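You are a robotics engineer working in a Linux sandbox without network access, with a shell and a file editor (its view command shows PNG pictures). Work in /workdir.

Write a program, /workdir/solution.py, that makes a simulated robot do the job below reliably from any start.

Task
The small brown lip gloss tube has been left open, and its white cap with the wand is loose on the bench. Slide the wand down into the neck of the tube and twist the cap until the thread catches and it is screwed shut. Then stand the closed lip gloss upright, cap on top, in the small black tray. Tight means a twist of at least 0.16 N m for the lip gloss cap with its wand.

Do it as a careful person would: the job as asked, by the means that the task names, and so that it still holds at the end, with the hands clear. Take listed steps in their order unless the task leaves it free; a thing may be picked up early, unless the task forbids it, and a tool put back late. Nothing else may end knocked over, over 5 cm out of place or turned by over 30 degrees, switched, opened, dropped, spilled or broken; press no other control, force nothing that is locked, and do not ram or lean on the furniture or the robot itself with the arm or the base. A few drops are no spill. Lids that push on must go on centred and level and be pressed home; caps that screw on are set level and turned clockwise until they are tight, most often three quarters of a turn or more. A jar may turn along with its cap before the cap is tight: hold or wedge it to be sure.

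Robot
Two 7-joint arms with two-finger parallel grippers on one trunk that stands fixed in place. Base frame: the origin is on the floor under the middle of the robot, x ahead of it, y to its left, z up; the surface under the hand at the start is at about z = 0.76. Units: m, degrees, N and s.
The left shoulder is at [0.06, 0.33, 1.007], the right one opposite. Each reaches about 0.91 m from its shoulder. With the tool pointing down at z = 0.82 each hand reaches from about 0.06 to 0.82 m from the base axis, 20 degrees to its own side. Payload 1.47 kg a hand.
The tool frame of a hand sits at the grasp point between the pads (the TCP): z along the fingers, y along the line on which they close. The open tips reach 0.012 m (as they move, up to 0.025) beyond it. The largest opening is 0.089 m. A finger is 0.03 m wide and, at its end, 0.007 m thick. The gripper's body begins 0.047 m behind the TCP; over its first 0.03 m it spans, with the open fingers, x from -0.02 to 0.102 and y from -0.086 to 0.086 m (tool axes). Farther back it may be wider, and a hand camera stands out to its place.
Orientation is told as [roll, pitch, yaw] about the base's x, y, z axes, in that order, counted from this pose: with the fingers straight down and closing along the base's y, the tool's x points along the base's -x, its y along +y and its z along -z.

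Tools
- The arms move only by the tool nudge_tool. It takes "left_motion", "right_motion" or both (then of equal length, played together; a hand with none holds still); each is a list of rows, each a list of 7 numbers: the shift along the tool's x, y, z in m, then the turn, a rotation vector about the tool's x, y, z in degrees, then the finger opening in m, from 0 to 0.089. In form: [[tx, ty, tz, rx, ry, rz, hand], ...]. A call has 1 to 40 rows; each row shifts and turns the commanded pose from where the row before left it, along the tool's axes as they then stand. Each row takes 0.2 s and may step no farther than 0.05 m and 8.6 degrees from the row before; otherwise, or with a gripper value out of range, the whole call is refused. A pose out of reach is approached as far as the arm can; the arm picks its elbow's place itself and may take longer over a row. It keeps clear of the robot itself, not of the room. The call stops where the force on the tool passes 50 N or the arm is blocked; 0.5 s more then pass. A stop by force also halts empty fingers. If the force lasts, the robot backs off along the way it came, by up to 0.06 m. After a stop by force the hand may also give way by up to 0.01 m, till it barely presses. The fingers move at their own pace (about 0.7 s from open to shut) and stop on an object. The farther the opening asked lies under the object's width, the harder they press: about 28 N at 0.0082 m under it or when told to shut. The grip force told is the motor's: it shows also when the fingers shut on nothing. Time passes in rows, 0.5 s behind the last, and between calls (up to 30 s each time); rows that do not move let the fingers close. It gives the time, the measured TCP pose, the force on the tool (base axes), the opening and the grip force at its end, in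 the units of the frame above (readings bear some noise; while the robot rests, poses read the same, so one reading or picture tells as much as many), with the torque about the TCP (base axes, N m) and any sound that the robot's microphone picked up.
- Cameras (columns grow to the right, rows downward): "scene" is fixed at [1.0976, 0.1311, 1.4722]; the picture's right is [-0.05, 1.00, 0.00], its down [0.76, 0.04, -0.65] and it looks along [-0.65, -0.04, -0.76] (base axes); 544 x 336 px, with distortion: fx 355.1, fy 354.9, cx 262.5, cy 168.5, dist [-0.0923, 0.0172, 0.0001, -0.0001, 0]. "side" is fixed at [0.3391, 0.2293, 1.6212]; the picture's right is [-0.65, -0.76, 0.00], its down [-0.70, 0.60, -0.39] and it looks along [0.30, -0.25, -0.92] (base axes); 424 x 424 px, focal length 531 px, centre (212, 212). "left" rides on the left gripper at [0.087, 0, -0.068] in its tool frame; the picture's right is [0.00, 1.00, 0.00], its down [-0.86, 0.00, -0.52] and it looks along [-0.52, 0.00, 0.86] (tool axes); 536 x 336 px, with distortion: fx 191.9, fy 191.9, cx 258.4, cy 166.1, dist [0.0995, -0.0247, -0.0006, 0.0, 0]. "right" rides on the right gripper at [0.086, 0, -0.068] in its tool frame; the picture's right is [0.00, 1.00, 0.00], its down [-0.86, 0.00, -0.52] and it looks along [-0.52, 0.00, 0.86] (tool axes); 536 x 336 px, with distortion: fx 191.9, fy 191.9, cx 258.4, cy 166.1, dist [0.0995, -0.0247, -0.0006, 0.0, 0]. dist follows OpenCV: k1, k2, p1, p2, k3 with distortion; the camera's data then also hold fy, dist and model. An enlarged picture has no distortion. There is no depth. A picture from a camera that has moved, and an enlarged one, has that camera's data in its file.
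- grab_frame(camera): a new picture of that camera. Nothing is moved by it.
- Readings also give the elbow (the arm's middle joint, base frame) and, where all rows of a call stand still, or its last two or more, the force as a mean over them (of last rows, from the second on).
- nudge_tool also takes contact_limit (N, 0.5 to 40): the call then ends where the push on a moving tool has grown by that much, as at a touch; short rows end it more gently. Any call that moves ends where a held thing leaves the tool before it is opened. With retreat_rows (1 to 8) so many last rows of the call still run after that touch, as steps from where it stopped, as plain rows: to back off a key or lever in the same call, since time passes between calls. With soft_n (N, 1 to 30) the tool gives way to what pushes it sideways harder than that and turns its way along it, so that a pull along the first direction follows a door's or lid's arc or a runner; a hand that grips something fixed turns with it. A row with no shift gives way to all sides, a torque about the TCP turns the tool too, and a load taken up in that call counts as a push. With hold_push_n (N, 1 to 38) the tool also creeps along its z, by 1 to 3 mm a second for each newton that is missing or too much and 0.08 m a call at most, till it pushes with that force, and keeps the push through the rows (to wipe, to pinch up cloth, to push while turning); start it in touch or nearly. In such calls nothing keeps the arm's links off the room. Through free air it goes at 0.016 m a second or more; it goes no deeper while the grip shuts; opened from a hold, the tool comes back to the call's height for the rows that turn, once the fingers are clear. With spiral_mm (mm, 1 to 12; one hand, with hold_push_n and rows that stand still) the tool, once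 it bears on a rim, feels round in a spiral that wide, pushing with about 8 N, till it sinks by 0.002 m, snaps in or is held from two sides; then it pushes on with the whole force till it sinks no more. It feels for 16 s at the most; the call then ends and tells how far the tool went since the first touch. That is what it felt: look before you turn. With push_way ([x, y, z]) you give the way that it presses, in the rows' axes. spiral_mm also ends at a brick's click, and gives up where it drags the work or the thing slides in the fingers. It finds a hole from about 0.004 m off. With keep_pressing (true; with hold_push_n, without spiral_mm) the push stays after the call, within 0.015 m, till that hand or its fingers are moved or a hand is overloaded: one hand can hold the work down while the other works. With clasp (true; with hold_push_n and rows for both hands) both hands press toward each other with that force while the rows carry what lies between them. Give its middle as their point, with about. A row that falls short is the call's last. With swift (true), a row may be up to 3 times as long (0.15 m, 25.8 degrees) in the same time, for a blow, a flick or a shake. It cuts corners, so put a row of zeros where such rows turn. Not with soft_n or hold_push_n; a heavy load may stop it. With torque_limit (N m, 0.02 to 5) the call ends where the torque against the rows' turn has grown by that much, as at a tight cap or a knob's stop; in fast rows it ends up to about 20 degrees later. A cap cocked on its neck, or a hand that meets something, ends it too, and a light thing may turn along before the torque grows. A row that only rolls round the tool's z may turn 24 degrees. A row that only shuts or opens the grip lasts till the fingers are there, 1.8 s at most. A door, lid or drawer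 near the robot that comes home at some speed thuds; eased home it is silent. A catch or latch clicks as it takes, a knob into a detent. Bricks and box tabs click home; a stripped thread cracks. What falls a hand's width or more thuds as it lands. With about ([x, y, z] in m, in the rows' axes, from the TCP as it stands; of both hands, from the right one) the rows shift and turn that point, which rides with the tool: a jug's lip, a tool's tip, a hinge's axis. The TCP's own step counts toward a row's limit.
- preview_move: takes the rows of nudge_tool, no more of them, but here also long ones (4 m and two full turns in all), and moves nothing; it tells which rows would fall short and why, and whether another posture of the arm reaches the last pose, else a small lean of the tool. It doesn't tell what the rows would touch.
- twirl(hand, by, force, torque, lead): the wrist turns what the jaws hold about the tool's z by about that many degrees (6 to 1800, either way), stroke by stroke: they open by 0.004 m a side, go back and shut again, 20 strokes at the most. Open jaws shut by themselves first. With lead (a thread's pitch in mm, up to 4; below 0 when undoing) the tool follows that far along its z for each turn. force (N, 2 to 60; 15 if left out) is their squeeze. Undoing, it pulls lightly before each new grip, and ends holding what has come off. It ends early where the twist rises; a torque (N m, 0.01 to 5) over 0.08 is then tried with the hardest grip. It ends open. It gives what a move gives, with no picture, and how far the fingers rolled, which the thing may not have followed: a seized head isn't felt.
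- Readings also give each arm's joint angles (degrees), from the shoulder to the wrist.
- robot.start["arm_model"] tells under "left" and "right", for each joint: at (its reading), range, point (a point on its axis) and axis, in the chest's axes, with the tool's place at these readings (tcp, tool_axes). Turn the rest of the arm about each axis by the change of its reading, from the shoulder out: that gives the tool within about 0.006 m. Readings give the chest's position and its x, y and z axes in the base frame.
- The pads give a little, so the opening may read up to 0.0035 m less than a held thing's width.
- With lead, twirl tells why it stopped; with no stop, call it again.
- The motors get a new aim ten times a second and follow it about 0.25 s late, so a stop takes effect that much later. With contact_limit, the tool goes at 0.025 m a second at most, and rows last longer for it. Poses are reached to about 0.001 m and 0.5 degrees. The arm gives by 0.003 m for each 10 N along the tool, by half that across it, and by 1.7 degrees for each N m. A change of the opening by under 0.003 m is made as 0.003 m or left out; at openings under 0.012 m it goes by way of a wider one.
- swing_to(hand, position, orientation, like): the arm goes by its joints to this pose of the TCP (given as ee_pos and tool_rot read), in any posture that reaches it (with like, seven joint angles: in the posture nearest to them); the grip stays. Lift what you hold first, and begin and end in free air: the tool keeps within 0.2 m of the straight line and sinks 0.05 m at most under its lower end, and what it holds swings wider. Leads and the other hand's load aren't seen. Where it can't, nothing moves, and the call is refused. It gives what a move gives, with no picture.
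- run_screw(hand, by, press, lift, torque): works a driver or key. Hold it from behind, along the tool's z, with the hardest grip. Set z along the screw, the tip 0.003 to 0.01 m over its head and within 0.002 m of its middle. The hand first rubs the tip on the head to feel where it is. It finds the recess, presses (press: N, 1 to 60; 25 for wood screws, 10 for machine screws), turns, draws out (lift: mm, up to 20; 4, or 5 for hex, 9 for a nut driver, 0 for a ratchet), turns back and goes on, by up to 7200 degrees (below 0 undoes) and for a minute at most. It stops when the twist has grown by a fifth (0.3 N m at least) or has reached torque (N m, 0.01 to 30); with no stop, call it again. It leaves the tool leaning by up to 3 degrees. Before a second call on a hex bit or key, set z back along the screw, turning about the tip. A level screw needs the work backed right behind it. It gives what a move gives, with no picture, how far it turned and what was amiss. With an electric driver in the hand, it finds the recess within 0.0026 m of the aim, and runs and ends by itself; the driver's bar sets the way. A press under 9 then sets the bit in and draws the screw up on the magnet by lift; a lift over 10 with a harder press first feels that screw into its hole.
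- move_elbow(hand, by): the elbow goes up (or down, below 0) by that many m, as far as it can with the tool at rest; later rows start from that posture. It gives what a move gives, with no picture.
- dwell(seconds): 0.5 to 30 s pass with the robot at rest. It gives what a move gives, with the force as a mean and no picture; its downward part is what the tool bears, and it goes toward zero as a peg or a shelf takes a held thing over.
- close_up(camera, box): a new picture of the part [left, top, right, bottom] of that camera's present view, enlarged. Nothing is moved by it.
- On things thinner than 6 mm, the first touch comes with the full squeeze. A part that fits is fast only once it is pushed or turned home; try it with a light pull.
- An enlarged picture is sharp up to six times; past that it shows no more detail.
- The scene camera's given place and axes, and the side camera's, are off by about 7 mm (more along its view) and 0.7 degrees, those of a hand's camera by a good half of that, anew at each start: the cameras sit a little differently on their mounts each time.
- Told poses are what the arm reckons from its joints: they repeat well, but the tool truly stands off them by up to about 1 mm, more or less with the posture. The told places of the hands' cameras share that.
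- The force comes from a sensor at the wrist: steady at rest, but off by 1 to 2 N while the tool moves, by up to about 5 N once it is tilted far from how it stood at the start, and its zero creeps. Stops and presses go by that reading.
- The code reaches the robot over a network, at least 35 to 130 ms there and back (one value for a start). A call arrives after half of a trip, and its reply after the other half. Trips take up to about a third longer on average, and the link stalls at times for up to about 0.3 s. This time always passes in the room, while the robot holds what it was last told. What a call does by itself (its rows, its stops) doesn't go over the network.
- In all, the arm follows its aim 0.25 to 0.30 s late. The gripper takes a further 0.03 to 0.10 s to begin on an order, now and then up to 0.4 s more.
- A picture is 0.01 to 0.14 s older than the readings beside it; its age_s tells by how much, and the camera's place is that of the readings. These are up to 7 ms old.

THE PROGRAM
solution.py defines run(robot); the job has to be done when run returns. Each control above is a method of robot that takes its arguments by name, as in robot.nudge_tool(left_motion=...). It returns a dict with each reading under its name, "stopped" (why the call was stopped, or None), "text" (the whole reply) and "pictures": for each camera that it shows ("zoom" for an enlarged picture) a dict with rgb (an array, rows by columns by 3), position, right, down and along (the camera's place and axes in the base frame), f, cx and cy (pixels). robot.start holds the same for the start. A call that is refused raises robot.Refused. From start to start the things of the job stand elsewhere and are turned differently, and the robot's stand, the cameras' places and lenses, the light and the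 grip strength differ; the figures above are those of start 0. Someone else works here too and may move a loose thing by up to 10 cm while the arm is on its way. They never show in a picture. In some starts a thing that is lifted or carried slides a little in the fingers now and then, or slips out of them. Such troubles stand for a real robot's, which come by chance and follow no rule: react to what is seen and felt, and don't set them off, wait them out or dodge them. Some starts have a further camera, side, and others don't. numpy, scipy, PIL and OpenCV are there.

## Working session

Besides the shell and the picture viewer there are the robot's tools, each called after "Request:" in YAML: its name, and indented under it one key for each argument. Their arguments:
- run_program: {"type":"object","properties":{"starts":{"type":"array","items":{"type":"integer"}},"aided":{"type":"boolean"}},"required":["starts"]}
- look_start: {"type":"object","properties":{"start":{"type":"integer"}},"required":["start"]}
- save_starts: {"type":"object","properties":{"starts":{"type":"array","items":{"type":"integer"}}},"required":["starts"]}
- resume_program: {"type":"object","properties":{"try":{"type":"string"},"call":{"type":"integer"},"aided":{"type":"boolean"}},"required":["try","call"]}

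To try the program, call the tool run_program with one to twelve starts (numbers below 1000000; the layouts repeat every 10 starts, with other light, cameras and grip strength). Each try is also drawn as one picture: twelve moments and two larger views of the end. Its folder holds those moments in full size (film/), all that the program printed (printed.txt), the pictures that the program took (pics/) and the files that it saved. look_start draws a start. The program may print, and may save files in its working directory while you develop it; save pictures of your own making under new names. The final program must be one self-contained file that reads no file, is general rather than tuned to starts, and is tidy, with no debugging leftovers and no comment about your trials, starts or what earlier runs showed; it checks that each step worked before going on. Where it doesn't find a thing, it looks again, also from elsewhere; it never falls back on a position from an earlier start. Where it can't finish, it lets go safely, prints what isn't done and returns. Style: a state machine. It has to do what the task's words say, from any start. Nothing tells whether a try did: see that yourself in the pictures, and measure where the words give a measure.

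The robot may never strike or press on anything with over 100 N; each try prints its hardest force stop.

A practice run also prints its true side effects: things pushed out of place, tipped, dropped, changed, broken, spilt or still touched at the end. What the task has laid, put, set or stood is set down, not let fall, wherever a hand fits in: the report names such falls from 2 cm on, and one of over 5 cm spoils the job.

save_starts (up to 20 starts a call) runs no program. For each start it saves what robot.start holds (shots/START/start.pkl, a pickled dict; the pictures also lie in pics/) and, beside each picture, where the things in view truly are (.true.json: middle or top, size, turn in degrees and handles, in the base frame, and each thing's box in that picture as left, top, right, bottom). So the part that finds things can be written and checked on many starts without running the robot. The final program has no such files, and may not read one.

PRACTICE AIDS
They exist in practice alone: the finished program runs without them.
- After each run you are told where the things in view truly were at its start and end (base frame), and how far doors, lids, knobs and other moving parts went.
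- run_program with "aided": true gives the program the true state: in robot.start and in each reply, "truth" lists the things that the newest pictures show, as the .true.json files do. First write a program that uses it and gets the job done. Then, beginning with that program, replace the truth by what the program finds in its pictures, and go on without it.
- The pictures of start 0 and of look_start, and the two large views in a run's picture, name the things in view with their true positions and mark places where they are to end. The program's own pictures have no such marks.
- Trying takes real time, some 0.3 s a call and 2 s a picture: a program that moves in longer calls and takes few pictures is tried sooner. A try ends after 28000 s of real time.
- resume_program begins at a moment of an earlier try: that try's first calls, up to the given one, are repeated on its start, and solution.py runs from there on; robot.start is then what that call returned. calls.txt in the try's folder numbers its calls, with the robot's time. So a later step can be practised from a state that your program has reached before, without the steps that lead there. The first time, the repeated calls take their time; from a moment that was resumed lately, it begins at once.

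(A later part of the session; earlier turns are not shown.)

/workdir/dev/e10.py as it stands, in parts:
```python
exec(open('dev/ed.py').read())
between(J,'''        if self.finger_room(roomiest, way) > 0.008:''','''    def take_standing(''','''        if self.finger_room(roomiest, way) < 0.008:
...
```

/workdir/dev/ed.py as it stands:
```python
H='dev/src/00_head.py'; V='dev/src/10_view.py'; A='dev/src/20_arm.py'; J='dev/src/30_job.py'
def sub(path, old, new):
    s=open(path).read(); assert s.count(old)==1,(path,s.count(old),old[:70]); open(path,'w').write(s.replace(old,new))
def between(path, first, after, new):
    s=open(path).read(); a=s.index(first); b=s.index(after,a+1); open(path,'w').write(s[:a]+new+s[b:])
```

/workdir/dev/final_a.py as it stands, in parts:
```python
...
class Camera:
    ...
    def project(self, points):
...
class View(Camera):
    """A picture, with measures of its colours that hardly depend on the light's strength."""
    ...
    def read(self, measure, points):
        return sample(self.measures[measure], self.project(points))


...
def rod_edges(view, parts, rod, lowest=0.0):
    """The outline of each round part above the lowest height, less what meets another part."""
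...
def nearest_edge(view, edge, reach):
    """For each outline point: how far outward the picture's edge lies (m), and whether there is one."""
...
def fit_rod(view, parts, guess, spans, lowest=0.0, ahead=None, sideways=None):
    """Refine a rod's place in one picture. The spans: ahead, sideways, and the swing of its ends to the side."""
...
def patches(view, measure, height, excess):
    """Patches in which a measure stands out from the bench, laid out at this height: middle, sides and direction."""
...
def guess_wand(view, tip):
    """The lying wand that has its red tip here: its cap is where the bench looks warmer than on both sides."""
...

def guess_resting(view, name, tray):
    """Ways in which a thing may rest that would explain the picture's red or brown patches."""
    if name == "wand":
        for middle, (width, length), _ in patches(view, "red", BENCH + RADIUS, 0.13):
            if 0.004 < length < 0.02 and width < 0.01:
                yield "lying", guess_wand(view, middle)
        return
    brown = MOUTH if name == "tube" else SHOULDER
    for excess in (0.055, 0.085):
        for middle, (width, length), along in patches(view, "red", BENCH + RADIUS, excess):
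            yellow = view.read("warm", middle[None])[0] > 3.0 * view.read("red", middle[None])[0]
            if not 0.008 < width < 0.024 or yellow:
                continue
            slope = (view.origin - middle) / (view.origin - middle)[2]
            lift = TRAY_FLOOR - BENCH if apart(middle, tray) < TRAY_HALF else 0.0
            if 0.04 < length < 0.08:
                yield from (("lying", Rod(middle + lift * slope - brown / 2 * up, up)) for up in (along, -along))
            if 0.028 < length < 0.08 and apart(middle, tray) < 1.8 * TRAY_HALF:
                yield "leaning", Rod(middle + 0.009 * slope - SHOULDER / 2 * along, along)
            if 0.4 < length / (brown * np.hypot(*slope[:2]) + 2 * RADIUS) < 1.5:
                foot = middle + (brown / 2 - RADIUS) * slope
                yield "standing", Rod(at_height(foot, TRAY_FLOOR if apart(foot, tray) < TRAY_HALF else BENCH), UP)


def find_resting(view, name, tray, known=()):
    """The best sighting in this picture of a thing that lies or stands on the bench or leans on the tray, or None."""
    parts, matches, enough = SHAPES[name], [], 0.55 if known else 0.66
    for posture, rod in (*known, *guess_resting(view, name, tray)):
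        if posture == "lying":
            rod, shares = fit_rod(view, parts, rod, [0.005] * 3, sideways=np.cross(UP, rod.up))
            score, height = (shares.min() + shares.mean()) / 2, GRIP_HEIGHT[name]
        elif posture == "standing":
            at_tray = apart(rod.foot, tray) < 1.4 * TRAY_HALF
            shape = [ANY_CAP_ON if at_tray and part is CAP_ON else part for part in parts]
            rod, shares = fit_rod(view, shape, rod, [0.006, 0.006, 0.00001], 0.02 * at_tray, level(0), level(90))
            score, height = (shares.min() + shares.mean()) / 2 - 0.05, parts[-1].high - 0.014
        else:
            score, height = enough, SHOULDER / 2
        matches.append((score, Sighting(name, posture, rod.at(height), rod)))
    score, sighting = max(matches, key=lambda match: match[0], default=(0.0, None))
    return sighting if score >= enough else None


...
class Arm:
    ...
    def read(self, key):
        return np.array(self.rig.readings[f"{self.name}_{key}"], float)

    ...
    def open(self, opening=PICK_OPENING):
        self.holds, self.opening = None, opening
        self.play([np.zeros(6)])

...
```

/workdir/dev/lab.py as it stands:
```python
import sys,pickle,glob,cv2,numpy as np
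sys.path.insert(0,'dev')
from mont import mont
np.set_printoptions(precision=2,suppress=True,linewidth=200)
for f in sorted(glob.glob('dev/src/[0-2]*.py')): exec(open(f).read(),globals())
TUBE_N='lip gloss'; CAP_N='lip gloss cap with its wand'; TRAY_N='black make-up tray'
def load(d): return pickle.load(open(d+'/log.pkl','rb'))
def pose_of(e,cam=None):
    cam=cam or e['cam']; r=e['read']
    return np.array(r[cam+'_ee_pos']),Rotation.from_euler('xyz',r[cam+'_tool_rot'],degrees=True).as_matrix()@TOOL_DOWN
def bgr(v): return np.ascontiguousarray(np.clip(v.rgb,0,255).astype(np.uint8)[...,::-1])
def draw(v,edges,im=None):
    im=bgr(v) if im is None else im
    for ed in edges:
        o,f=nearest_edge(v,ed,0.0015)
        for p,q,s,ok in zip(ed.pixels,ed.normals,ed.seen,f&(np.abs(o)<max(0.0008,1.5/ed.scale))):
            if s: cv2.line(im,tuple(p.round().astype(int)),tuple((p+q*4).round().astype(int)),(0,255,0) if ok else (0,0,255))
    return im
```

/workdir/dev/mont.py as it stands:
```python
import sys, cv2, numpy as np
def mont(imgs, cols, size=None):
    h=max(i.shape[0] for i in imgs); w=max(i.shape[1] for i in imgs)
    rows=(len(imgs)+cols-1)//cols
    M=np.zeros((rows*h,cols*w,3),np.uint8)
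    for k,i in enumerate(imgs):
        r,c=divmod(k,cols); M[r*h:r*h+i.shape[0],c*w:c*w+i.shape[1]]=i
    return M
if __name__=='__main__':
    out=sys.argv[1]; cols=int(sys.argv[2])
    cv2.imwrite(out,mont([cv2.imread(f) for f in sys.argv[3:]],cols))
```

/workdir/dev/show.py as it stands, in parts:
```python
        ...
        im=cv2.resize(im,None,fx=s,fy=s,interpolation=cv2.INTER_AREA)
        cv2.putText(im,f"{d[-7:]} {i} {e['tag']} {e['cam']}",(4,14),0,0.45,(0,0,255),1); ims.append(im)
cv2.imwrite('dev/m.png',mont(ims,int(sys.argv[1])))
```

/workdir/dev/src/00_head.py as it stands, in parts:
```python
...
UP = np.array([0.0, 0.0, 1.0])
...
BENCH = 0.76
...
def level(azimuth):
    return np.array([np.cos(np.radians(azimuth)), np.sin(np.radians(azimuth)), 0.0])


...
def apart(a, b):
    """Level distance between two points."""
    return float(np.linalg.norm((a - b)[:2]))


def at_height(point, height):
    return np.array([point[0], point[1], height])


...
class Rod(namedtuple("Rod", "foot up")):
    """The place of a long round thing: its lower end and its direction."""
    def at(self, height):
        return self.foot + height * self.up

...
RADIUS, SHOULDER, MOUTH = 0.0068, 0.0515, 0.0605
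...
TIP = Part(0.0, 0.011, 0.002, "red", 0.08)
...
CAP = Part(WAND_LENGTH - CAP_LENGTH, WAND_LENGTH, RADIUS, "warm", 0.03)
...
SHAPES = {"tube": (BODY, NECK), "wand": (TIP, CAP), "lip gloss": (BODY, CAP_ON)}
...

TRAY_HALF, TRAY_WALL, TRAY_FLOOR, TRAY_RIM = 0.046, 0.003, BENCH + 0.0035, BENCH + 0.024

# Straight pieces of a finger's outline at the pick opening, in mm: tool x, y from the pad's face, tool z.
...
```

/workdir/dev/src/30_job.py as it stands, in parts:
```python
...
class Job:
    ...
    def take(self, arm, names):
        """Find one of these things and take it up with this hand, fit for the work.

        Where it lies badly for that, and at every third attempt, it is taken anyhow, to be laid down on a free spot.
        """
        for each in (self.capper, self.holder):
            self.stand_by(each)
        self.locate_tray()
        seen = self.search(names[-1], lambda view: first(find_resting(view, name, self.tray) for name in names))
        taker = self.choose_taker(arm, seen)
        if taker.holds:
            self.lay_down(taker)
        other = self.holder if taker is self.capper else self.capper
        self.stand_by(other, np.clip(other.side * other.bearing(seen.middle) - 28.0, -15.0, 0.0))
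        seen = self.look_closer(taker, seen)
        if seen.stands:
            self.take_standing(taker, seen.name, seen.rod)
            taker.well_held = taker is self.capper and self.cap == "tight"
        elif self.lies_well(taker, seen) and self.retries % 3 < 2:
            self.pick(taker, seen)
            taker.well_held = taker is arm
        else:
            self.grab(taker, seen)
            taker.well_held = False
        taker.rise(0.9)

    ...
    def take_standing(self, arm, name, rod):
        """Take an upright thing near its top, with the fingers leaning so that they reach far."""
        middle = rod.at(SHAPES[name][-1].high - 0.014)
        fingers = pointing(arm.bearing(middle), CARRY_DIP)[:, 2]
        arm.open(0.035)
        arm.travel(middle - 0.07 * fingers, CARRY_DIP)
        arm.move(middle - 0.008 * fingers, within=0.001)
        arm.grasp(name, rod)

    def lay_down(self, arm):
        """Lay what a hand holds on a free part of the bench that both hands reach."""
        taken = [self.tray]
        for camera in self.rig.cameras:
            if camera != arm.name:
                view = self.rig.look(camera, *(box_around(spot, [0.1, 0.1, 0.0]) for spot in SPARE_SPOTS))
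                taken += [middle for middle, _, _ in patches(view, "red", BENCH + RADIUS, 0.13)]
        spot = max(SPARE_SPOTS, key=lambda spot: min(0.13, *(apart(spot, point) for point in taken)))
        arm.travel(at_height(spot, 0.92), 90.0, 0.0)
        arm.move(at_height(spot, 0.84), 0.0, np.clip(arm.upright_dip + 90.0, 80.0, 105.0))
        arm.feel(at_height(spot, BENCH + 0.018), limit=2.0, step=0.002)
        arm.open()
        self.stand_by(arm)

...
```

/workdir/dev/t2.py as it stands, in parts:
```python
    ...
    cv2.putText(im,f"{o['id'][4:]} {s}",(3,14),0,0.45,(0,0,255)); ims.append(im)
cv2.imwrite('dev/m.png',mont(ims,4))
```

Request:
run_program:
  starts: [40,41,42,43,44,45,46,47,48,49]

```text
start 40: the program ran to its end; ended at 175 s after 134 calls; force stops 0; side effects: none; picture: runs/046_start40/film.png
truly, at the start (base frame, m): lip gloss middle [0.59, 0.12, 0.767], turned -90.0 degrees; black make-up tray top [0.779, 0.133, 0.763], turned -101.0 degrees; lip gloss cap with its wand middle [0.609, 0.0, 0.767], turned -90.0 degrees; eye pencil middle [0.919, -0.018, 0.835], turned -89.0 degrees; make-up tray middle [0.779, 0.133, 0.772], turned -101.0 degrees; lip crayon middle [0.944, -0.017, 0.827], turned -91.0 degrees; blusher brush middle [0.964, -0.021, 0.833], turned -89.0 degrees; slim lipstick cap middle [0.936, 0.057, 0.828], turned 170.0 degrees; liner brush middle [0.995, -0.034, 0.847], turned -89.0 degrees; lipstick cap middle [0.937, 0.081, 0.816], turned 172.0 degrees
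truly, at the end (base frame, m): lip gloss middle [0.778, 0.137, 0.794], turned 142.0 degrees; black make-up tray top [0.779, 0.133, 0.763], turned -101.0 degrees; lip gloss cap with its wand middle [0.778, 0.137, 0.807], turned 50.0 degrees; make-up tray middle [0.779, 0.133, 0.772], turned -101.0 degrees; lipstick cap middle [0.938, 0.106, 0.806], turned 174.0 degrees; lipstick cap middle [0.937, 0.081, 0.816], turned 172.0 degrees; slim lipstick cap middle [0.936, 0.057, 0.828], turned 170.0 degrees; lipstick cap middle [0.962, 0.102, 0.808], turned 169.0 degrees; eye pencil middle [0.919, -0.018, 0.835], turned -89.0 degrees; lipstick cap middle [0.963, 0.077, 0.814], turned 176.0 degrees; lip crayon middle [0.944, -0.017, 0.827], turned -91.0 degrees; blue lip balm cap middle [0.993, 0.099, 0.804], turned 172.0 degrees; blusher brush middle [0.964, -0.021, 0.833], turned -89.0 degrees; concealer stick cap middle [1.022, 0.075, 0.835], turned 172.0 degrees; concealer stick middle [1.022, 0.075, 0.804], turned 172.0 degrees; liner brush middle [0.995, -0.034, 0.847], turned -89.0 degrees
The lip gloss is screwed shut and stands in the tray.

start 41: the program ran to its end; ended at 391 s after 270 calls; force stops 0; side effects: none; picture: runs/046_start41/film.png
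truly, at the start (base frame, m): lip gloss middle [0.539, 0.07, 0.767], turned -90.0 degrees; black make-up tray top [0.681, 0.108, 0.763], turned 149.0 degrees; lip gloss cap with its wand middle [0.559, -0.05, 0.767], turned -90.0 degrees; make-up tray middle [0.681, 0.108, 0.772], turned 149.0 degrees
truly, at the end (base frame, m): lip gloss middle [0.682, 0.108, 0.794], turned 174.0 degrees; black make-up tray top [0.681, 0.108, 0.763], turned 149.0 degrees; lip gloss cap with its wand middle [0.682, 0.108, 0.807], turned 65.0 degrees; make-up tray middle [0.681, 0.108, 0.772], turned 149.0 degrees; lipstick cap middle [0.888, 0.056, 0.806], turned 174.0 degrees; lipstick cap middle [0.887, 0.031, 0.816], turned 172.0 degrees; slim lipstick cap middle [0.886, 0.007, 0.828], turned 170.0 degrees; lipstick cap middle [0.912, 0.053, 0.808], turned 169.0 degrees; eye pencil middle [0.869, -0.068, 0.835], turned -89.0 degrees; lipstick cap middle [0.913, 0.027, 0.814], turned 176.0 degrees; lip crayon middle [0.894, -0.067, 0.827], turned -91.0 degrees; blue lip balm cap middle [0.943, 0.05, 0.804], turned 172.0 degrees; mini mascara cap with its wand middle [0.937, 0.024, 0.796], turned 172.0 degrees; blusher brush middle [0.914, -0.071, 0.833], turned -89.0 degrees; concealer stick cap middle [0.972, 0.026, 0.835], turned 172.0 degrees; concealer stick middle [0.972, 0.026, 0.804], turned 172.0 degrees
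take_tube: the tube is no longer where it was seen
set_down: the lip gloss slipped out of the left hand
size_up: the lip gloss slipped out of the right hand
size_up: the lip gloss slipped out of the right hand
The lip gloss is screwed shut and stands in the tray.

start 42: the program ran to its end; ended at 175 s after 120 calls; force stops 0; side effects: none; picture: runs/046_start42/film.png
truly, at the start (base frame, m): lip gloss middle [0.59, 0.12, 0.767], turned -90.0 degrees; black make-up tray top [0.73, 0.092, 0.763], turned 177.0 degrees; lip gloss cap with its wand middle [0.609, 0.0, 0.767], turned -90.0 degrees; make-up tray middle [0.73, 0.092, 0.772], turned 177.0 degrees
truly, at the end (base frame, m): lip gloss middle [0.729, 0.09, 0.794], turned 141.0 degrees; black make-up tray top [0.73, 0.092, 0.763], turned 177.0 degrees; lip gloss cap with its wand middle [0.729, 0.09, 0.807], turned 50.0 degrees; make-up tray middle [0.73, 0.092, 0.772], turned 177.0 degrees; slim lipstick cap middle [0.936, 0.057, 0.828], turned 170.0 degrees; lipstick cap middle [0.937, 0.081, 0.816], turned 172.0 degrees; lipstick cap middle [0.938, 0.106, 0.806], turned 174.0 degrees; eye pencil middle [0.919, -0.018, 0.835], turned -89.0 degrees; lipstick cap middle [0.962, 0.102, 0.808], turned 169.0 degrees; lipstick cap middle [0.963, 0.077, 0.814], turned 176.0 degrees; blusher brush middle [0.964, -0.021, 0.833], turned -89.0 degrees; concealer stick cap middle [1.022, 0.075, 0.835], turned 172.0 degrees; liner brush middle [0.995, -0.034, 0.847], turned -89.0 degrees; concealer stick middle [1.022, 0.075, 0.804], turned 172.0 degrees; lip balm cap middle [1.045, 0.069, 0.81], turned 172.0 degrees
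truly, parts that move: compact lid turns from 0 (shut) to 130 (open) degrees: -0 at the start, -0 to -0 on the way, -0 at the end
The lip gloss is screwed shut and stands in the tray.

start 43: the program ran to its end; ended at 173 s after 127 calls; force stops 0; side effects: none; picture: runs/046_start43/film.png
truly, at the start (base frame, m): lip gloss middle [0.49, 0.02, 0.767], turned -90.0 degrees; black make-up tray top [0.597, -0.216, 0.763], turned -71.0 degrees; lip gloss cap with its wand middle [0.509, -0.1, 0.767], turned -90.0 degrees; make-up tray middle [0.597, -0.216, 0.772], turned -71.0 degrees
truly, at the end (base frame, m): lip gloss middle [0.598, -0.213, 0.794], turned -5.0 degrees; black make-up tray top [0.597, -0.216, 0.763], turned -71.0 degrees; lip gloss cap with its wand middle [0.598, -0.213, 0.807], turned 114.0 degrees; make-up tray middle [0.597, -0.216, 0.772], turned -71.0 degrees; eye pencil middle [0.819, -0.118, 0.835], turned -89.0 degrees; lipstick cap middle [0.838, 0.006, 0.806], turned 174.0 degrees; lipstick cap middle [0.837, -0.019, 0.816], turned 172.0 degrees; slim lipstick cap middle [0.836, -0.043, 0.828], turned 170.0 degrees; lip crayon middle [0.844, -0.117, 0.827], turned -91.0 degrees; lipstick cap middle [0.862, 0.003, 0.808], turned 169.0 degrees; lipstick cap middle [0.863, -0.023, 0.814], turned 176.0 degrees; blusher brush middle [0.864, -0.121, 0.833], turned -89.0 degrees; mini mascara cap with its wand middle [0.887, -0.026, 0.796], turned 172.0 degrees; blue lip balm cap middle [0.893, -0.001, 0.804], turned 172.0 degrees; liner brush middle [0.895, -0.134, 0.847], turned -89.0 degrees; concealer stick cap middle [0.922, -0.025, 0.835], turned 172.0 degrees
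The lip gloss is screwed shut and stands in the tray.

start 44: the program ran to its end; ended at 183 s after 136 calls; force stops 0; side effects: none; picture: runs/046_start44/film.png
truly, at the start (base frame, m): lip gloss middle [0.49, 0.07, 0.767], turned -90.0 degrees; black make-up tray top [0.711, -0.216, 0.763], turned 123.0 degrees; lip gloss cap with its wand middle [0.509, -0.05, 0.767], turned -90.0 degrees; make-up tray middle [0.711, -0.216, 0.772], turned 123.0 degrees; slim lipstick cap middle [0.836, 0.007, 0.828], turned 170.0 degrees; lipstick cap middle [0.837, 0.031, 0.816], turned 172.0 degrees; lipstick cap middle [0.838, 0.056, 0.806], turned 174.0 degrees
truly, at the end (base frame, m): lip gloss middle [0.709, -0.218, 0.794], turned 29.0 degrees; black make-up tray top [0.711, -0.216, 0.763], turned 123.0 degrees; lip gloss cap with its wand middle [0.709, -0.218, 0.807], turned 125.0 degrees; make-up tray middle [0.711, -0.216, 0.772], turned 123.0 degrees; eye pencil middle [0.819, -0.068, 0.835], turned -89.0 degrees; lip crayon middle [0.844, -0.067, 0.827], turned -91.0 degrees; blusher brush middle [0.864, -0.071, 0.833], turned -89.0 degrees; liner brush middle [0.895, -0.084, 0.847], turned -89.0 degrees; slim lipstick cap middle [0.836, 0.007, 0.828], turned 170.0 degrees; lipstick cap middle [0.837, 0.031, 0.816], turned 172.0 degrees; lipstick cap middle [0.838, 0.056, 0.806], turned 174.0 degrees; slim lipstick middle [0.836, 0.007, 0.8], turned 170.0 degrees; lipstick cap middle [0.862, 0.053, 0.808], turned 169.0 degrees; lipstick cap middle [0.863, 0.027, 0.814], turned 176.0 degrees; rubber mallet middle [0.78, -0.485, 0.789], turned 2.0 degrees; eyebrow brush middle [0.956, -0.083, 0.825], turned -95.0 degrees
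The lip gloss is screwed shut and stands in the tray.

start 45: the program ran to its end; ended at 387 s after 327 calls; force stops 0; side effects: none; picture: runs/046_start45/film.png
truly, at the start (base frame, m): lip gloss middle [0.49, 0.02, 0.767], turned -90.0 degrees; black make-up tray top [0.581, -0.241, 0.763], turned -113.0 degrees; lip gloss cap with its wand middle [0.509, -0.1, 0.767], turned -90.0 degrees; make-up tray middle [0.581, -0.241, 0.772], turned -113.0 degrees; slim lipstick cap middle [0.836, -0.043, 0.828], turned 170.0 degrees; lipstick cap middle [0.837, -0.019, 0.816], turned 172.0 degrees; lipstick cap middle [0.838, 0.006, 0.806], turned 174.0 degrees; eye pencil middle [0.819, -0.118, 0.835], turned -89.0 degrees; slim lipstick middle [0.836, -0.043, 0.8], turned 170.0 degrees
truly, at the end (base frame, m): lip gloss middle [0.583, -0.247, 0.794], turned 172.0 degrees; black make-up tray top [0.581, -0.241, 0.763], turned -113.0 degrees; lip gloss cap with its wand middle [0.583, -0.247, 0.807], turned 130.0 degrees; make-up tray middle [0.581, -0.241, 0.772], turned -113.0 degrees; lipstick cap middle [0.838, 0.006, 0.806], turned 174.0 degrees; lipstick cap middle [0.837, -0.019, 0.816], turned 172.0 degrees; slim lipstick cap middle [0.836, -0.043, 0.828], turned 170.0 degrees; eye pencil middle [0.819, -0.118, 0.835], turned -89.0 degrees; slim lipstick middle [0.836, -0.043, 0.8], turned 170.0 degrees; lipstick cap middle [0.862, 0.003, 0.808], turned 169.0 degrees; lipstick cap middle [0.863, -0.023, 0.814], turned 176.0 degrees; lipstick middle [0.863, -0.023, 0.793], turned 176.0 degrees; lip crayon middle [0.844, -0.117, 0.827], turned -91.0 degrees; mini mascara cap with its wand middle [0.887, -0.026, 0.796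], turned 172.0 degrees; blue lip balm cap middle [0.893, -0.001, 0.804], turned 172.0 degrees; blusher brush middle [0.864, -0.121, 0.833], turned -89.0 degrees
take_wand: the tube slipped out of the left hand
take_tube: the tube slipped out of the left hand
insert_wand: the wand's tip and the tube's mouth are not both to be seen
insert_wand: the wand's tip and the tube's mouth are not both to be seen
put_by: the tube slipped out of the left hand
The lip gloss is screwed shut and stands in the tray.

start 46: the program ran to its end; ended at 428 s after 610 calls; force stops 0; side effects: none; picture: runs/046_start46/film.png
truly, at the start (base frame, m): lip gloss middle [0.54, 0.12, 0.767], turned -90.0 degrees; black make-up tray top [0.658, -0.136, 0.763], turned 47.0 degrees; lip gloss cap with its wand middle [0.559, 0.0, 0.767], turned -90.0 degrees; make-up tray middle [0.658, -0.136, 0.772], turned 47.0 degrees; lipstick cap middle [0.888, 0.106, 0.806], turned 174.0 degrees; lipstick cap middle [0.887, 0.081, 0.816], turned 172.0 degrees
truly, at the end (base frame, m): lip gloss middle [0.54, 0.003, 0.767], turned 90.0 degrees; black make-up tray top [0.658, -0.136, 0.763], turned 47.0 degrees; lip gloss cap with its wand middle [0.452, -0.278, 0.797], turned 76.0 degrees; make-up tray middle [0.658, -0.136, 0.772], turned 47.0 degrees; rubber mallet middle [0.83, -0.435, 0.789], turned 2.0 degrees; lipstick cap middle [0.888, 0.106, 0.806], turned 174.0 degrees; lipstick cap middle [0.887, 0.081, 0.816], turned 172.0 degrees
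size_up: the tube slipped out of the left hand
size_up: the tube slipped out of the left hand
take_tube: the tube is no longer where it was seen
size_up: the wand slipped out of the right hand
take_wand: the wand is not to be made out from near
take_wand: the wand is not to be made out from near
take_wand: the wand is not to be made out from near
take_wand: the wand is not to be made out from near
take_wand: the wand is not to be made out from near
take_wand: the wand is not to be made out from near
Not done: the lip gloss is neither screwed shut nor in the tray.

start 47: the program ran to its end; ended at 395 s after 371 calls; force stops 0; side effects: none; picture: runs/046_start47/film.png
truly, at the start (base frame, m): lip gloss middle [0.489, 0.12, 0.767], turned -90.0 degrees; black make-up tray top [0.719, 0.065, 0.763], turned -34.0 degrees; lip gloss cap with its wand middle [0.509, 0.0, 0.767], turned -90.0 degrees; make-up tray middle [0.719, 0.065, 0.772], turned -34.0 degrees; eye pencil middle [0.819, -0.018, 0.835], turned -89.0 degrees
truly, at the end (base frame, m): lip gloss middle [0.72, 0.065, 0.794], turned 77.0 degrees; black make-up tray top [0.719, 0.065, 0.763], turned -34.0 degrees; lip gloss cap with its wand middle [0.72, 0.065, 0.807], turned 39.0 degrees; make-up tray middle [0.719, 0.065, 0.772], turned -34.0 degrees; slim lipstick cap middle [0.836, 0.057, 0.828], turned 170.0 degrees; lipstick cap middle [0.837, 0.081, 0.816], turned 172.0 degrees; lipstick cap middle [0.838, 0.106, 0.806], turned 174.0 degrees; eye pencil middle [0.819, -0.018, 0.835], turned -89.0 degrees; slim lipstick middle [0.836, 0.057, 0.8], turned 170.0 degrees; lipstick cap middle [0.862, 0.103, 0.808], turned 169.0 degrees; lipstick cap middle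 [0.863, 0.077, 0.814], turned 176.0 degrees; lip crayon middle [0.844, -0.017, 0.827], turned -91.0 degrees; lipstick middle [0.863, 0.077, 0.793], turned 176.0 degrees; blusher brush middle [0.864, -0.021, 0.833], turned -89.0 degrees; mini mascara cap with its wand middle [0.887, 0.074, 0.796], turned 172.0 degrees; blue lip balm cap middle [0.893, 0.1, 0.804], turned 172.0 degrees
take_tube: the tube is no longer where it was seen
size_up: the tube slipped out of the right hand
size_up: the tube slipped out of the right hand
size_up: the wand slipped out of the left hand
The lip gloss is screwed shut and stands in the tray.

start 48: the program ran to its end; ended at 230 s after 163 calls; force stops 0; side effects: none; picture: runs/046_start48/film.png
truly, at the start (base frame, m): lip gloss middle [0.539, 0.07, 0.767], turned -90.0 degrees; black make-up tray top [0.667, 0.135, 0.763], turned 132.0 degrees; make-up tray middle [0.667, 0.135, 0.772], turned 132.0 degrees; lip gloss cap with its wand middle [0.559, -0.05, 0.767], turned -90.0 degrees
truly, at the end (base frame, m): lip gloss middle [0.666, 0.135, 0.794], turned 143.0 degrees; black make-up tray top [0.667, 0.135, 0.763], turned 132.0 degrees; lip gloss cap with its wand middle [0.666, 0.135, 0.807], turned 48.0 degrees; make-up tray middle [0.667, 0.135, 0.772], turned 132.0 degrees; lipstick cap middle [0.888, 0.056, 0.806], turned 174.0 degrees; lipstick cap middle [0.887, 0.031, 0.816], turned 172.0 degrees; eye pencil middle [0.869, -0.068, 0.835], turned -89.0 degrees; slim lipstick cap middle [0.886, 0.007, 0.828], turned 170.0 degrees; lipstick cap middle [0.912, 0.053, 0.808], turned 169.0 degrees; lipstick cap middle [0.913, 0.027, 0.814], turned 176.0 degrees; lip crayon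 middle [0.894, -0.067, 0.827], turned -91.0 degrees; blusher brush middle [0.914, -0.071, 0.833], turned -89.0 degrees; blue lip balm cap middle [0.943, 0.05, 0.804], turned 172.0 degrees; liner brush middle [0.945, -0.084, 0.847], turned -89.0 degrees; concealer stick cap middle [0.972, 0.026, 0.835], turned 172.0 degrees
screw_shut: the cap sits on the mouth, not on the thread
The lip gloss is screwed shut and stands in the tray.

start 49: the program ran to its end; ended at 526 s after 482 calls; force stops 0; side effects: none; picture: runs/046_start49/film.png
truly, at the start (base frame, m): lip gloss middle [0.589, 0.07, 0.767], turned -90.0 degrees; black make-up tray top [0.726, 0.196, 0.763], turned 116.0 degrees; lip gloss cap with its wand middle [0.609, -0.05, 0.767], turned -90.0 degrees; make-up tray middle [0.726, 0.196, 0.772], turned 116.0 degrees
truly, at the end (base frame, m): lip gloss middle [0.723, 0.197, 0.794], turned -60.0 degrees; black make-up tray top [0.726, 0.196, 0.763], turned 116.0 degrees; lip gloss cap with its wand middle [0.723, 0.197, 0.807], turned 26.0 degrees; make-up tray middle [0.726, 0.196, 0.772], turned 116.0 degrees; lipstick cap middle [0.938, 0.056, 0.806], turned 174.0 degrees; lipstick cap middle [0.937, 0.031, 0.816], turned 172.0 degrees; slim lipstick cap middle [0.936, 0.007, 0.828], turned 170.0 degrees; lipstick cap middle [0.962, 0.053, 0.808], turned 169.0 degrees; lipstick cap middle [0.963, 0.027, 0.814], turned 176.0 degrees; eye pencil middle [0.919, -0.068, 0.835], turned -89.0 degrees; blue lip balm cap middle [0.993, 0.05, 0.804], turned 172.0 degrees; mini mascara cap with its wand middle [0.987, 0.024, 0.796], turned 172.0 degrees
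take_wand: the tube slipped out of the right hand
take_wand: the tube slipped out of the right hand
size_up: the wand slipped out of the left hand
size_up: the tube slipped out of the right hand
take_tube: the wand slipped out of the left hand
insert_wand: the wand slipped out of the left hand
set_down: the lip gloss slipped out of the left hand
size_up: the lip gloss slipped out of the right hand
take_tube: the lip gloss slipped out of the right hand
The lip gloss is screwed shut and stands in the tray.
```

View /workdir/runs/046_start46/film.png

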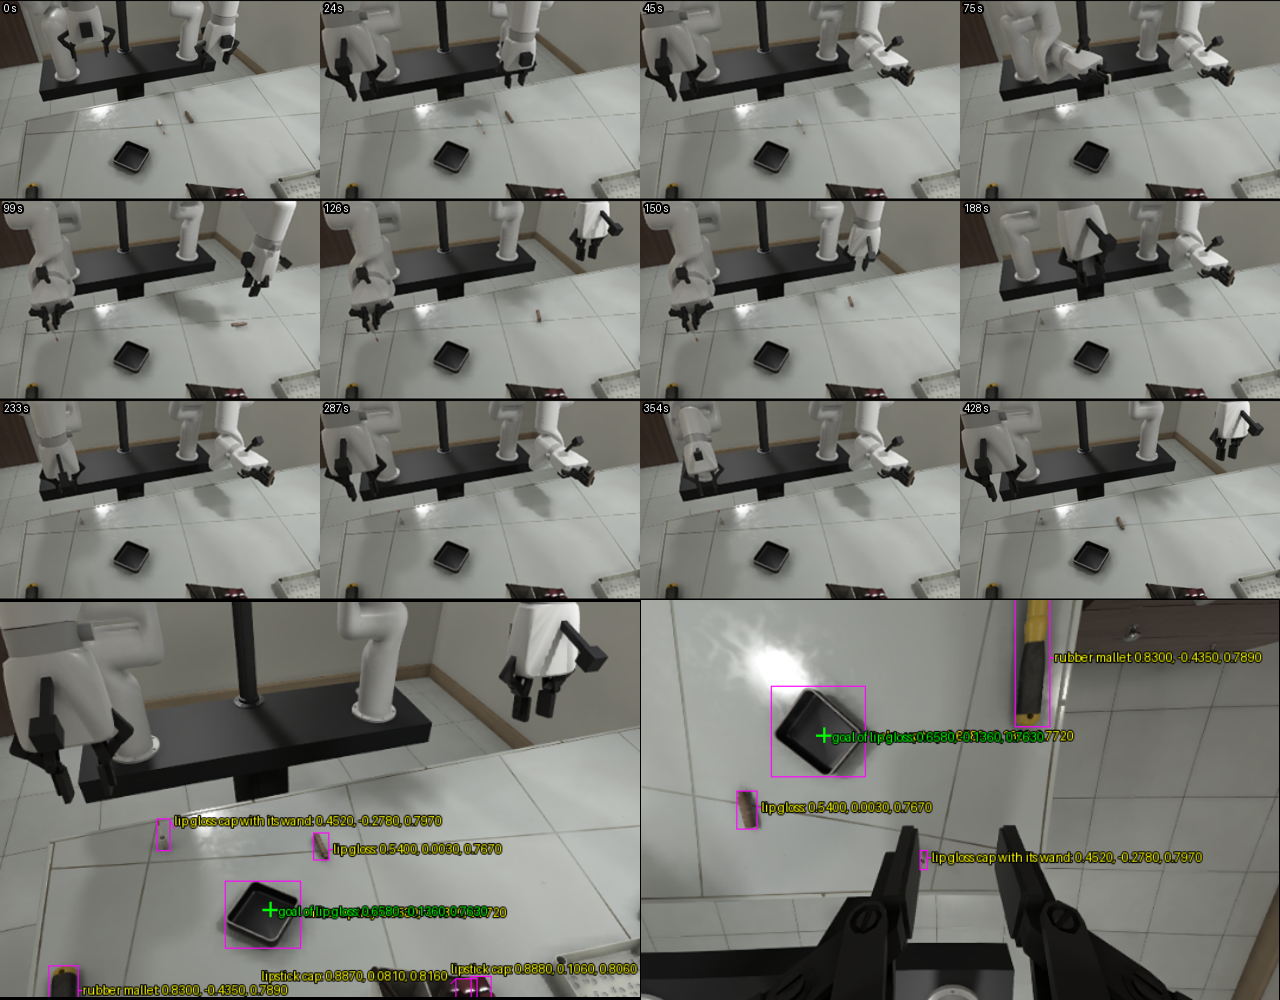

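```bash
cd /workdir && ls runs/046_start46/pics | wc -l; ls runs/046_start46/pics | tail -5; ls runs/046_start45/pics | wc -l; head -c 700 runs/046_start46/pics/$(ls runs/046_start46/pics | grep json | tail -1); grep -c close_up runs/046_start46/calls.txt; grep -n "swing_to\|twirl" runs/046_start45/calls.txt | tr '\n' ';'; echo; grep -n "swing_to\|twirl" runs/046_start46/calls.txt | tr '\n' ';'
```

```text
812
641_zoom.png
642_zoom.json
642_zoom.png
643_zoom.json
643_zoom.png
262
{"position": [1.0913, -0.2085, 1.3762], "right": [0.3062, 0.952, 0.0], "down": [0.6235, -0.2005, -0.7557], "along": [-0.7194, 0.2314, -0.6549], "f": 883.9, "cx": 239.3, "cy": 48.3, "age_s": 0.091}402
1:1 3.5 s swing_to;3:3 8.6 s swing_to;40:40 39.0 s swing_to;43:43 44.6 s swing_to;68:68 67.3 s swing_to;71:71 72.9 s swing_to;157:157 160.8 s swing_to;304:304 360.4 s twirl;
1:1 4.0 s swing_to;3:3 8.9 s swing_to;76:76 86.3 s swing_to;112:112 118.1 s swing_to;141:141 135.8 s swing_to;189:189 172.3 s swing_to;249:249 210.3 s swing_to;316:316 247.9 s swing_to;385:385 286.4 s swing_to;452:452 325.7 s swing_to;526:526 366.6 s swing_to;
```

```bash
cd /workdir && awk '$1>95 && $1<160{printf "%s:%s:%s ",$1,$2,substr($4,1,2)}' runs/046_start45/calls.txt; echo; ls runs/046_start45/pics | grep png | sed -n '60,110p' | tr '\n' ' '
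```

```text
96:97.2:cl 97:97.3:cl 98:97.5:cl 99:97.6:cl 100:97.8:cl 101:97.9:cl 102:98.1:cl 103:98.2:cl 104:98.4:cl 105:98.5:cl 106:98.7:cl 107:98.8:cl 108:99.0:cl 109:99.4:cl 110:99.6:cl 111:100.5:nu 112:101.3:nu 113:107.1:nu 114:107.2:cl 115:109.0:nu 116:109.0:cl 117:109.1:cl 118:110.1:nu 119:110.9:nu 120:113.1:nu 121:113.2:cl 122:114.5:nu 123:115.6:nu 124:117.1:nu 125:122.2:nu 126:125.4:nu 127:126.2:nu 128:127.4:nu 129:130.6:nu 130:130.7:cl 131:130.7:cl 132:131.7:nu 133:131.7:cl 134:131.8:cl 135:133.1:nu 136:134.9:nu 137:134.9:cl 138:135.0:cl 139:136.4:nu 140:139.8:nu 141:142.8:nu 142:143.7:nu 143:143.7:cl 144:143.8:cl 145:145.1:nu 146:146.7:nu 147:146.8:cl 148:146.8:cl 149:148.2:nu 150:151.5:nu 151:152.6:nu 152:153.8:nu 153:154.6:nu 154:156.0:nu 155:159.1:nu 156:159.9:nu 157:160.8:sw 158:161.6:nu 159:162.4:nu 
149_zoom.png 150_zoom.png 152_zoom.png 153_zoom.png 156_zoom.png 157_zoom.png 163_zoom.png 164_zoom.png 167_zoom.png 168_zoom.png 182_zoom.png 183_zoom.png 184_zoom.png 198_zoom.png 199_zoom.png 200_zoom.png 201_zoom.png 202_zoom.png 207_zoom.png 212_zoom.png 214_zoom.png 221_zoom.png 222_zoom.png 223_zoom.png 236_zoom.png 237_zoom.png 238_zoom.png 239_zoom.png 243_zoom.png 246_zoom.png 247_zoom.png 251_zoom.png 263_zoom.png 264_zoom.png 266_zoom.png 267_zoom.png 274_zoom.png 275_zoom.png 276_zoom.png 277_zoom.png 278_zoom.png 279_zoom.png 280_zoom.png 281_zoom.png 282_zoom.png 283_zoom.png 284_zoom.png 285_zoom.png 286_zoom.png 287_zoom.png 288_zoom.png 
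```

```bash
cd /workdir && cat > dev/pm.py <<'EOF'
import sys,cv2,numpy as np
sys.path.insert(0,'dev')
from mont import mont
ims=[]
for a in sys.argv[3:]:
    d,idx=a.split(':')
    for i in idx.split(','):
        im=cv2.imread(f'runs/{d}/pics/{int(i):03d}_zoom.png'); s=float(sys.argv[2])*336/im.shape[0]
        im=cv2.resize(im,None,fx=s,fy=s,interpolation=cv2.INTER_AREA); cv2.putText(im,f'{d[-7:]} {i}',(4,14),0,0.45,(0,0,255),1); ims.append(im)
cv2.imwrite('dev/m.png',mont(ims,int(sys.argv[1])))
EOF
python3 dev/pm.py 2 1.0 046_start45:156,157,167,168
```

```text
(no output)
```

View /workdir/dev/m.png

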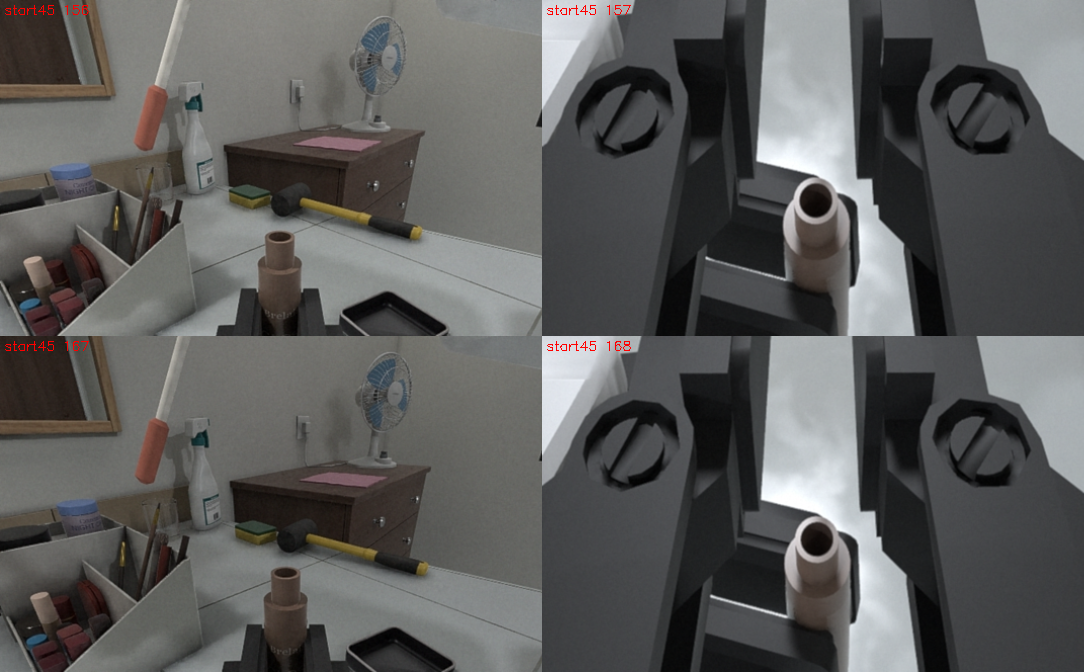

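```bash
cd /workdir && cp -r dev/src dev/src_v5 && cat > /tmp/e.py <<'EOF'
exec(open('dev/ed.py').read())
between(V,"def guess_resting(","def find_resting(",'''def guess_standing(view, name, patch, height, up, tray):
    """The thing on its foot or, if up points down, on its cap, such that this height of it shows at a patch."""
    rise = 0.0 if up[2] > 0 else SHAPES[name][-1].high
    sight = view.origin - patch
    spot = patch + sight / sight[2] * (rise + height * up[2] - RADIUS)
    return "standing", Rod(at_height(spot, rise + (TRAY_FLOOR if apart(spot, tray) < TRAY_HALF else BENCH)), up)


def guess_resting(view, name, tray):
    """Ways in which a thing may rest that would explain the picture's red or brown patches."""
    if name == "wand":
        for middle, (width, length), _ in patches(view, "red", BENCH + RADIUS, 0.13):
            if 0.004 < length < 0.02 and width < 0.01:
                yield "lying", guess_wand(view, middle)
            if 0.004 < length < 0.035 and width < 0.012:
                yield guess_standing(view, name, middle, TIP.high / 2, -UP, tray)
        return
    brown, ups = (MOUTH, [UP]) if name == "tube" else (SHOULDER, [UP, -UP])
    for excess in (0.055, 0.085):
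        for middle, (width, length), along in patches(view, "red", BENCH + RADIUS, excess):
            yellow = view.read("warm", middle[None])[0] > 3.0 * view.read("red", middle[None])[0]
            if not 0.008 < width < 0.024 or yellow:
                continue
            slope = (view.origin - middle) / (view.origin - middle)[2]
            lift = TRAY_FLOOR - BENCH if apart(middle, tray) < TRAY_HALF else 0.0
            if 0.04 < length < 0.08:
                yield from (("lying", Rod(middle + lift * slope - brown / 2 * up, up)) for up in (along, -along))
            if 0.028 < length < 0.08 and apart(middle, tray) < 1.8 * TRAY_HALF:
                yield "leaning", Rod(middle + 0.009 * slope - SHOULDER / 2 * along, along)
            if 0.4 < length / (brown * np.hypot(*slope[:2]) + 2 * RADIUS) < 1.5:
                yield from (guess_standing(view, name, middle, brown / 2, up, tray) for up in ups)


''')
sub(V,'''            rod, shares = fit_rod(view, shape, rod, [0.006, 0.006, 0.00001], 0.02 * at_tray, level(0), level(90))
            score, height = (shares.min() + shares.mean()) / 2 - 0.05, parts[-1].high - 0.014
''','''            hidden = TRAY_RIM - TRAY_FLOOR if at_tray and rod.up[2] > 0 else 0.0
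            rod, shares = fit_rod(view, shape, rod, [0.006, 0.006, 0.00001], hidden, level(0), level(90))
            score, height = (shares.min() + shares.mean()) / 2 - 0.05, standing_grip(name, rod)
''')
sub(H,'''
TRAY_HALF, TRAY_WALL''','''
TRAY_HALF, TRAY_WALL''')
open(H,'a').write('''
def standing_grip(name, rod):
    """The height on a standing thing at which it is taken: near the top of its thick part."""
    if rod.up[2] > 0:
        return SHAPES[name][-1].high - 0.014
    return CAP.low + 0.001 if name == "wand" else 0.014


''')
sub(J,'''        """Take an upright thing near its top, with the fingers leaning so that they reach far."""
        middle = rod.at(SHAPES[name][-1].high - 0.014)
''','''        """Take a standing thing, with the fingers leaning so that they reach far."""
        middle = rod.at(standing_grip(name, rod))
''')
sub(J,'taker.well_held = taker is self.capper and self.cap == "tight"','taker.well_held = taker is self.capper and self.cap == "tight" and seen.rod.up[2] > 0')
sub(J,"np.clip(arm.upright_dip + 90.0, 80.0, 105.0)","np.clip((arm.upright_dip + 90.0) % 180.0, 80.0, 105.0)")
EOF
python3 /tmp/e.py && tail -22 dev/src/00_head.py && cat dev/evalfind.py && cat > dev/w46.py <<'EOF'
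exec(open('dev/lab.py').read())
import json
tray=np.array([0.658,-0.136,TRAY_FLOOR]); true=np.array([0.452,-0.278,0.787])
for f in sorted(glob.glob('runs/046_start46/pics/*_zoom.json')):
    n=int(f.split('/')[-1][:3])
    if not 225<n<350: continue
    p=json.load(open(f)); p['rgb']=cv2.imread(f[:-4]+'png')[...,::-1]; v=View(p)
    px=v.project(true[None])[0]
    if not((px>0).all() and (px<v.size).all()): continue
    s=find_resting(v,'wand',tray)
    out=[]
    for po,rod in guess_resting(v,'wand',tray):
        if po=='standing': out.append(fit_rod(v,SHAPES['wand'],rod,[.006,.006,1e-5],0,level(0),level(90))[1].round(2).tolist())
    print(n,v.origin.round(2),s and (s.posture,((s.middle-true)*1000).round()),out)
EOF
python3 dev/w46.py
```

```text
CAP = Part(WAND_LENGTH - CAP_LENGTH, WAND_LENGTH, RADIUS, "warm", 0.03)
CAP_ON = CAP._replace(low=SHOULDER, high=SHOULDER + CAP_LENGTH)
ANY_CAP_ON = CAP_ON._replace(measure="either", contrast=0.05)
SHAPES = {"tube": (BODY, NECK), "wand": (TIP, CAP), "lip gloss": (BODY, CAP_ON)}
GRIP_HEIGHT = {"tube": 0.02, "wand": 0.062, "lip gloss": 0.02}

TRAY_HALF, TRAY_WALL, TRAY_FLOOR, TRAY_RIM = 0.046, 0.003, BENCH + 0.0035, BENCH + 0.024

# Straight pieces of a finger's outline at the pick opening, in mm: tool x, y from the pad's face, tool z.
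FINGER = np.array([[[15, 10.7, -12], [15, 10.7, 3.4]], [[15, 9.9, 4.9], [15, 7.8, 4.9]],
                   [[15, 7.2, 7], [15, 7.2, 20]], [[15, 6.2, 21.9], [15, 3.2, 21.9]],
                   [[13, 0, 22.5], [-12, 0, 22.5]], [[-14.9, 0, 18], [-14.9, 0, -8]]]) / 1000



def standing_grip(name, rod):
    """The height on a standing thing at which it is taken: near the top of its thick part."""
    if rod.up[2] > 0:
        return SHAPES[name][-1].high - 0.014
    return CAP.low + 0.001 if name == "wand" else 0.014


exec(open('dev/lab.py').read())
from collections import Counter
C=Counter()
for o in pickle.load(open('dev/set.pkl','rb')):
    v=View(o['pic']); s=find_resting(v,o['name'],o['tray'])
    if s is None: r='miss' if o['inview'] else 'out'
    elif apart(s.middle,o['true'])>0.045: r='FALSE'
    elif s.stands!=(o['posture']=='standing'): r='POSTURE'
    else: r='ok'
    C[o['name'],o['posture'],'far' if o['tag']=='search' else 'near',r]+=1
    if r=='FALSE' or (r in('miss','POSTURE') and o['tag']!='search'): print(o['id'],o['cam'],o['name'],o['posture'],r,o['true'],None if s is None else (s.posture,s.middle),round(v.scale(o['true'])))
print('; '.join(' '.join(k)+f' {C[k]}' for k in sorted(C) if k[-1]!='out'))
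231 [ 0.67 -0.33  1.14] None [[0.22, 0.42], [0.22, 0.53]]
232 [ 0.67 -0.33  1.14] None [[0.0, 0.5]]
233 [ 0.67 -0.33  1.14] None []
238 [ 0.67 -0.33  1.14] None []
239 [ 0.67 -0.33  1.14] None []
241 [0.26 0.04 1.66] ('standing', array([ 1., -2., -0.])) [[0.61, 0.0], [0.28, 0.03], [0.25, 0.03], [1.0, 0.67]]
244 [0.26 0.04 1.66] None [[1.0, 0.58]]
250 [0.26 0.04 1.66] ('standing', array([ 0., -2., -0.])) [[1.0, 0.69]]
251 [ 1.09 -0.21  1.38] None []
252 [ 1.09 -0.21  1.38] None [[0.31, 0.94]]
253 [ 1.09 -0.21  1.38] ('standing', array([ 11., -14.,  -0.])) [[1.0, 0.94]]
257 [ 0.7  -0.09  1.17] ('standing', array([ 3., -4., -0.])) [[0.14, 0.06], [0.17, 0.0], [0.11, 0.14], [0.14, 0.17], [0.17, 0.0], [0.0, 0.0], [0.22, 0.0], [1.0, 0.97]]
262 [ 0.54 -0.28  1.02] None [[1.0, 0.5]]
266 [ 0.43 -0.29  1.03] None [[1.0, 0.53]]
269 [ 0.54 -0.28  1.02] None [[1.0, 0.39]]
272 [ 0.43 -0.29  1.03] None [[1.0, 0.24]]
275 [ 0.54 -0.28  1.02] None [[1.0, 0.39]]
294 [ 0.66 -0.33  1.14] None [[0.19, 0.58]]
295 [ 0.66 -0.33  1.14] None [[0.0, 0.56]]
296 [ 0.66 -0.33  1.14] None []
301 [ 0.66 -0.33  1.14] None []
302 [ 0.66 -0.33  1.14] None []
304 [0.26 0.04 1.66] ('standing', array([ 2., -2., -0.])) [[0.53, 0.0], [1.0, 0.83]]
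307 [0.26 0.04 1.66] None [[1.0, 0.58]]
314 [0.26 0.04 1.66] ('standing', array([ 0., -2., -0.])) [[1.0, 0.78]]
315 [ 1.09 -0.21  1.38] None []
316 [ 1.09 -0.21  1.38] None [[0.25, 0.92]]
317 [ 1.09 -0.21  1.38] ('standing', array([ 11., -14.,  -0.])) [[1.0, 0.97]]
320 [ 0.7  -0.09  1.17] None [[0.14, 0.17], [0.17, 0.0], [0.17, 0.0], [0.19, 0.0], [0.17, 0.08]]
321 [ 0.7  -0.09  1.17] None []
323 [ 0.7  -0.09  1.17] None [[0.17, 0.0], [0.17, 0.0], [0.44, 0.0]]
327 [ 0.7  -0.09  1.17] ('standing', array([ 3., -4., -0.])) [[1.0, 0.81]]
333 [ 0.54 -0.28  1.02] None [[1.0, 0.28]]
336 [ 0.43 -0.3   1.03] ('standing', array([ 0., -3., -0.])) [[1.0, 0.68]]
339 [ 0.54 -0.28  1.02] None [[1.0, 0.36]]
342 [ 0.43 -0.29  1.03] None [[1.0, 0.53]]
346 [ 0.54 -0.28  1.02] None [[1.0, 0.47]]
```

```bash
cd /workdir && cat > dev/w46b.py <<'EOF'
exec(open('dev/lab.py').read())
import json
tray=np.array([0.658,-0.136,TRAY_FLOOR]); ims=[]
for n in (262,266,269,272,333,336):
    f=f'runs/046_start46/pics/{n}_zoom.json'
    p=json.load(open(f)); p['rgb']=cv2.imread(f[:-4]+'png')[...,::-1]; v=View(p)
    for po,rod in guess_resting(v,'wand',tray):
        if po=='standing':
            r,s=fit_rod(v,SHAPES['wand'],rod,[.006,.006,1e-5],0,level(0),level(90)); print(n,r.foot*1000,s)
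            im=cv2.imread(f[:-4]+'png'); c=v.project(r.at(0.04)[None])[0].astype(int); K=5
            x0,y0=max(c[0]-40,0),max(c[1]-40,0); crop=cv2.resize(im[y0:y0+80,x0:x0+80],None,fx=K,fy=K,interpolation=cv2.INTER_CUBIC)
            for ed in rod_edges(v,SHAPES['wand'],r):
                o,fd=nearest_edge(v,ed,0.001)
                for q,se,ok in zip(ed.pixels,ed.seen,fd):
                    if se: cv2.circle(crop,tuple(((q-[x0,y0]+0.5)*K).astype(int)),1,(0,255,0) if ok else (0,0,255),-1)
            ims.append(crop)
cv2.imwrite('dev/m.png',mont(ims,3))
EOF
python3 dev/w46b.py
```

```text
262 [ 453.29 -281.66  832.5 ] [1.  0.5]
266 [ 452.69 -282.11  832.5 ] [1.   0.53]
269 [ 453.57 -281.6   832.5 ] [1.   0.39]
272 [ 452.6  -281.67  832.5 ] [1.   0.24]
333 [ 453.67 -281.36  832.5 ] [1.   0.28]
336 [ 452.41 -280.84  832.5 ] [1.   0.68]
```

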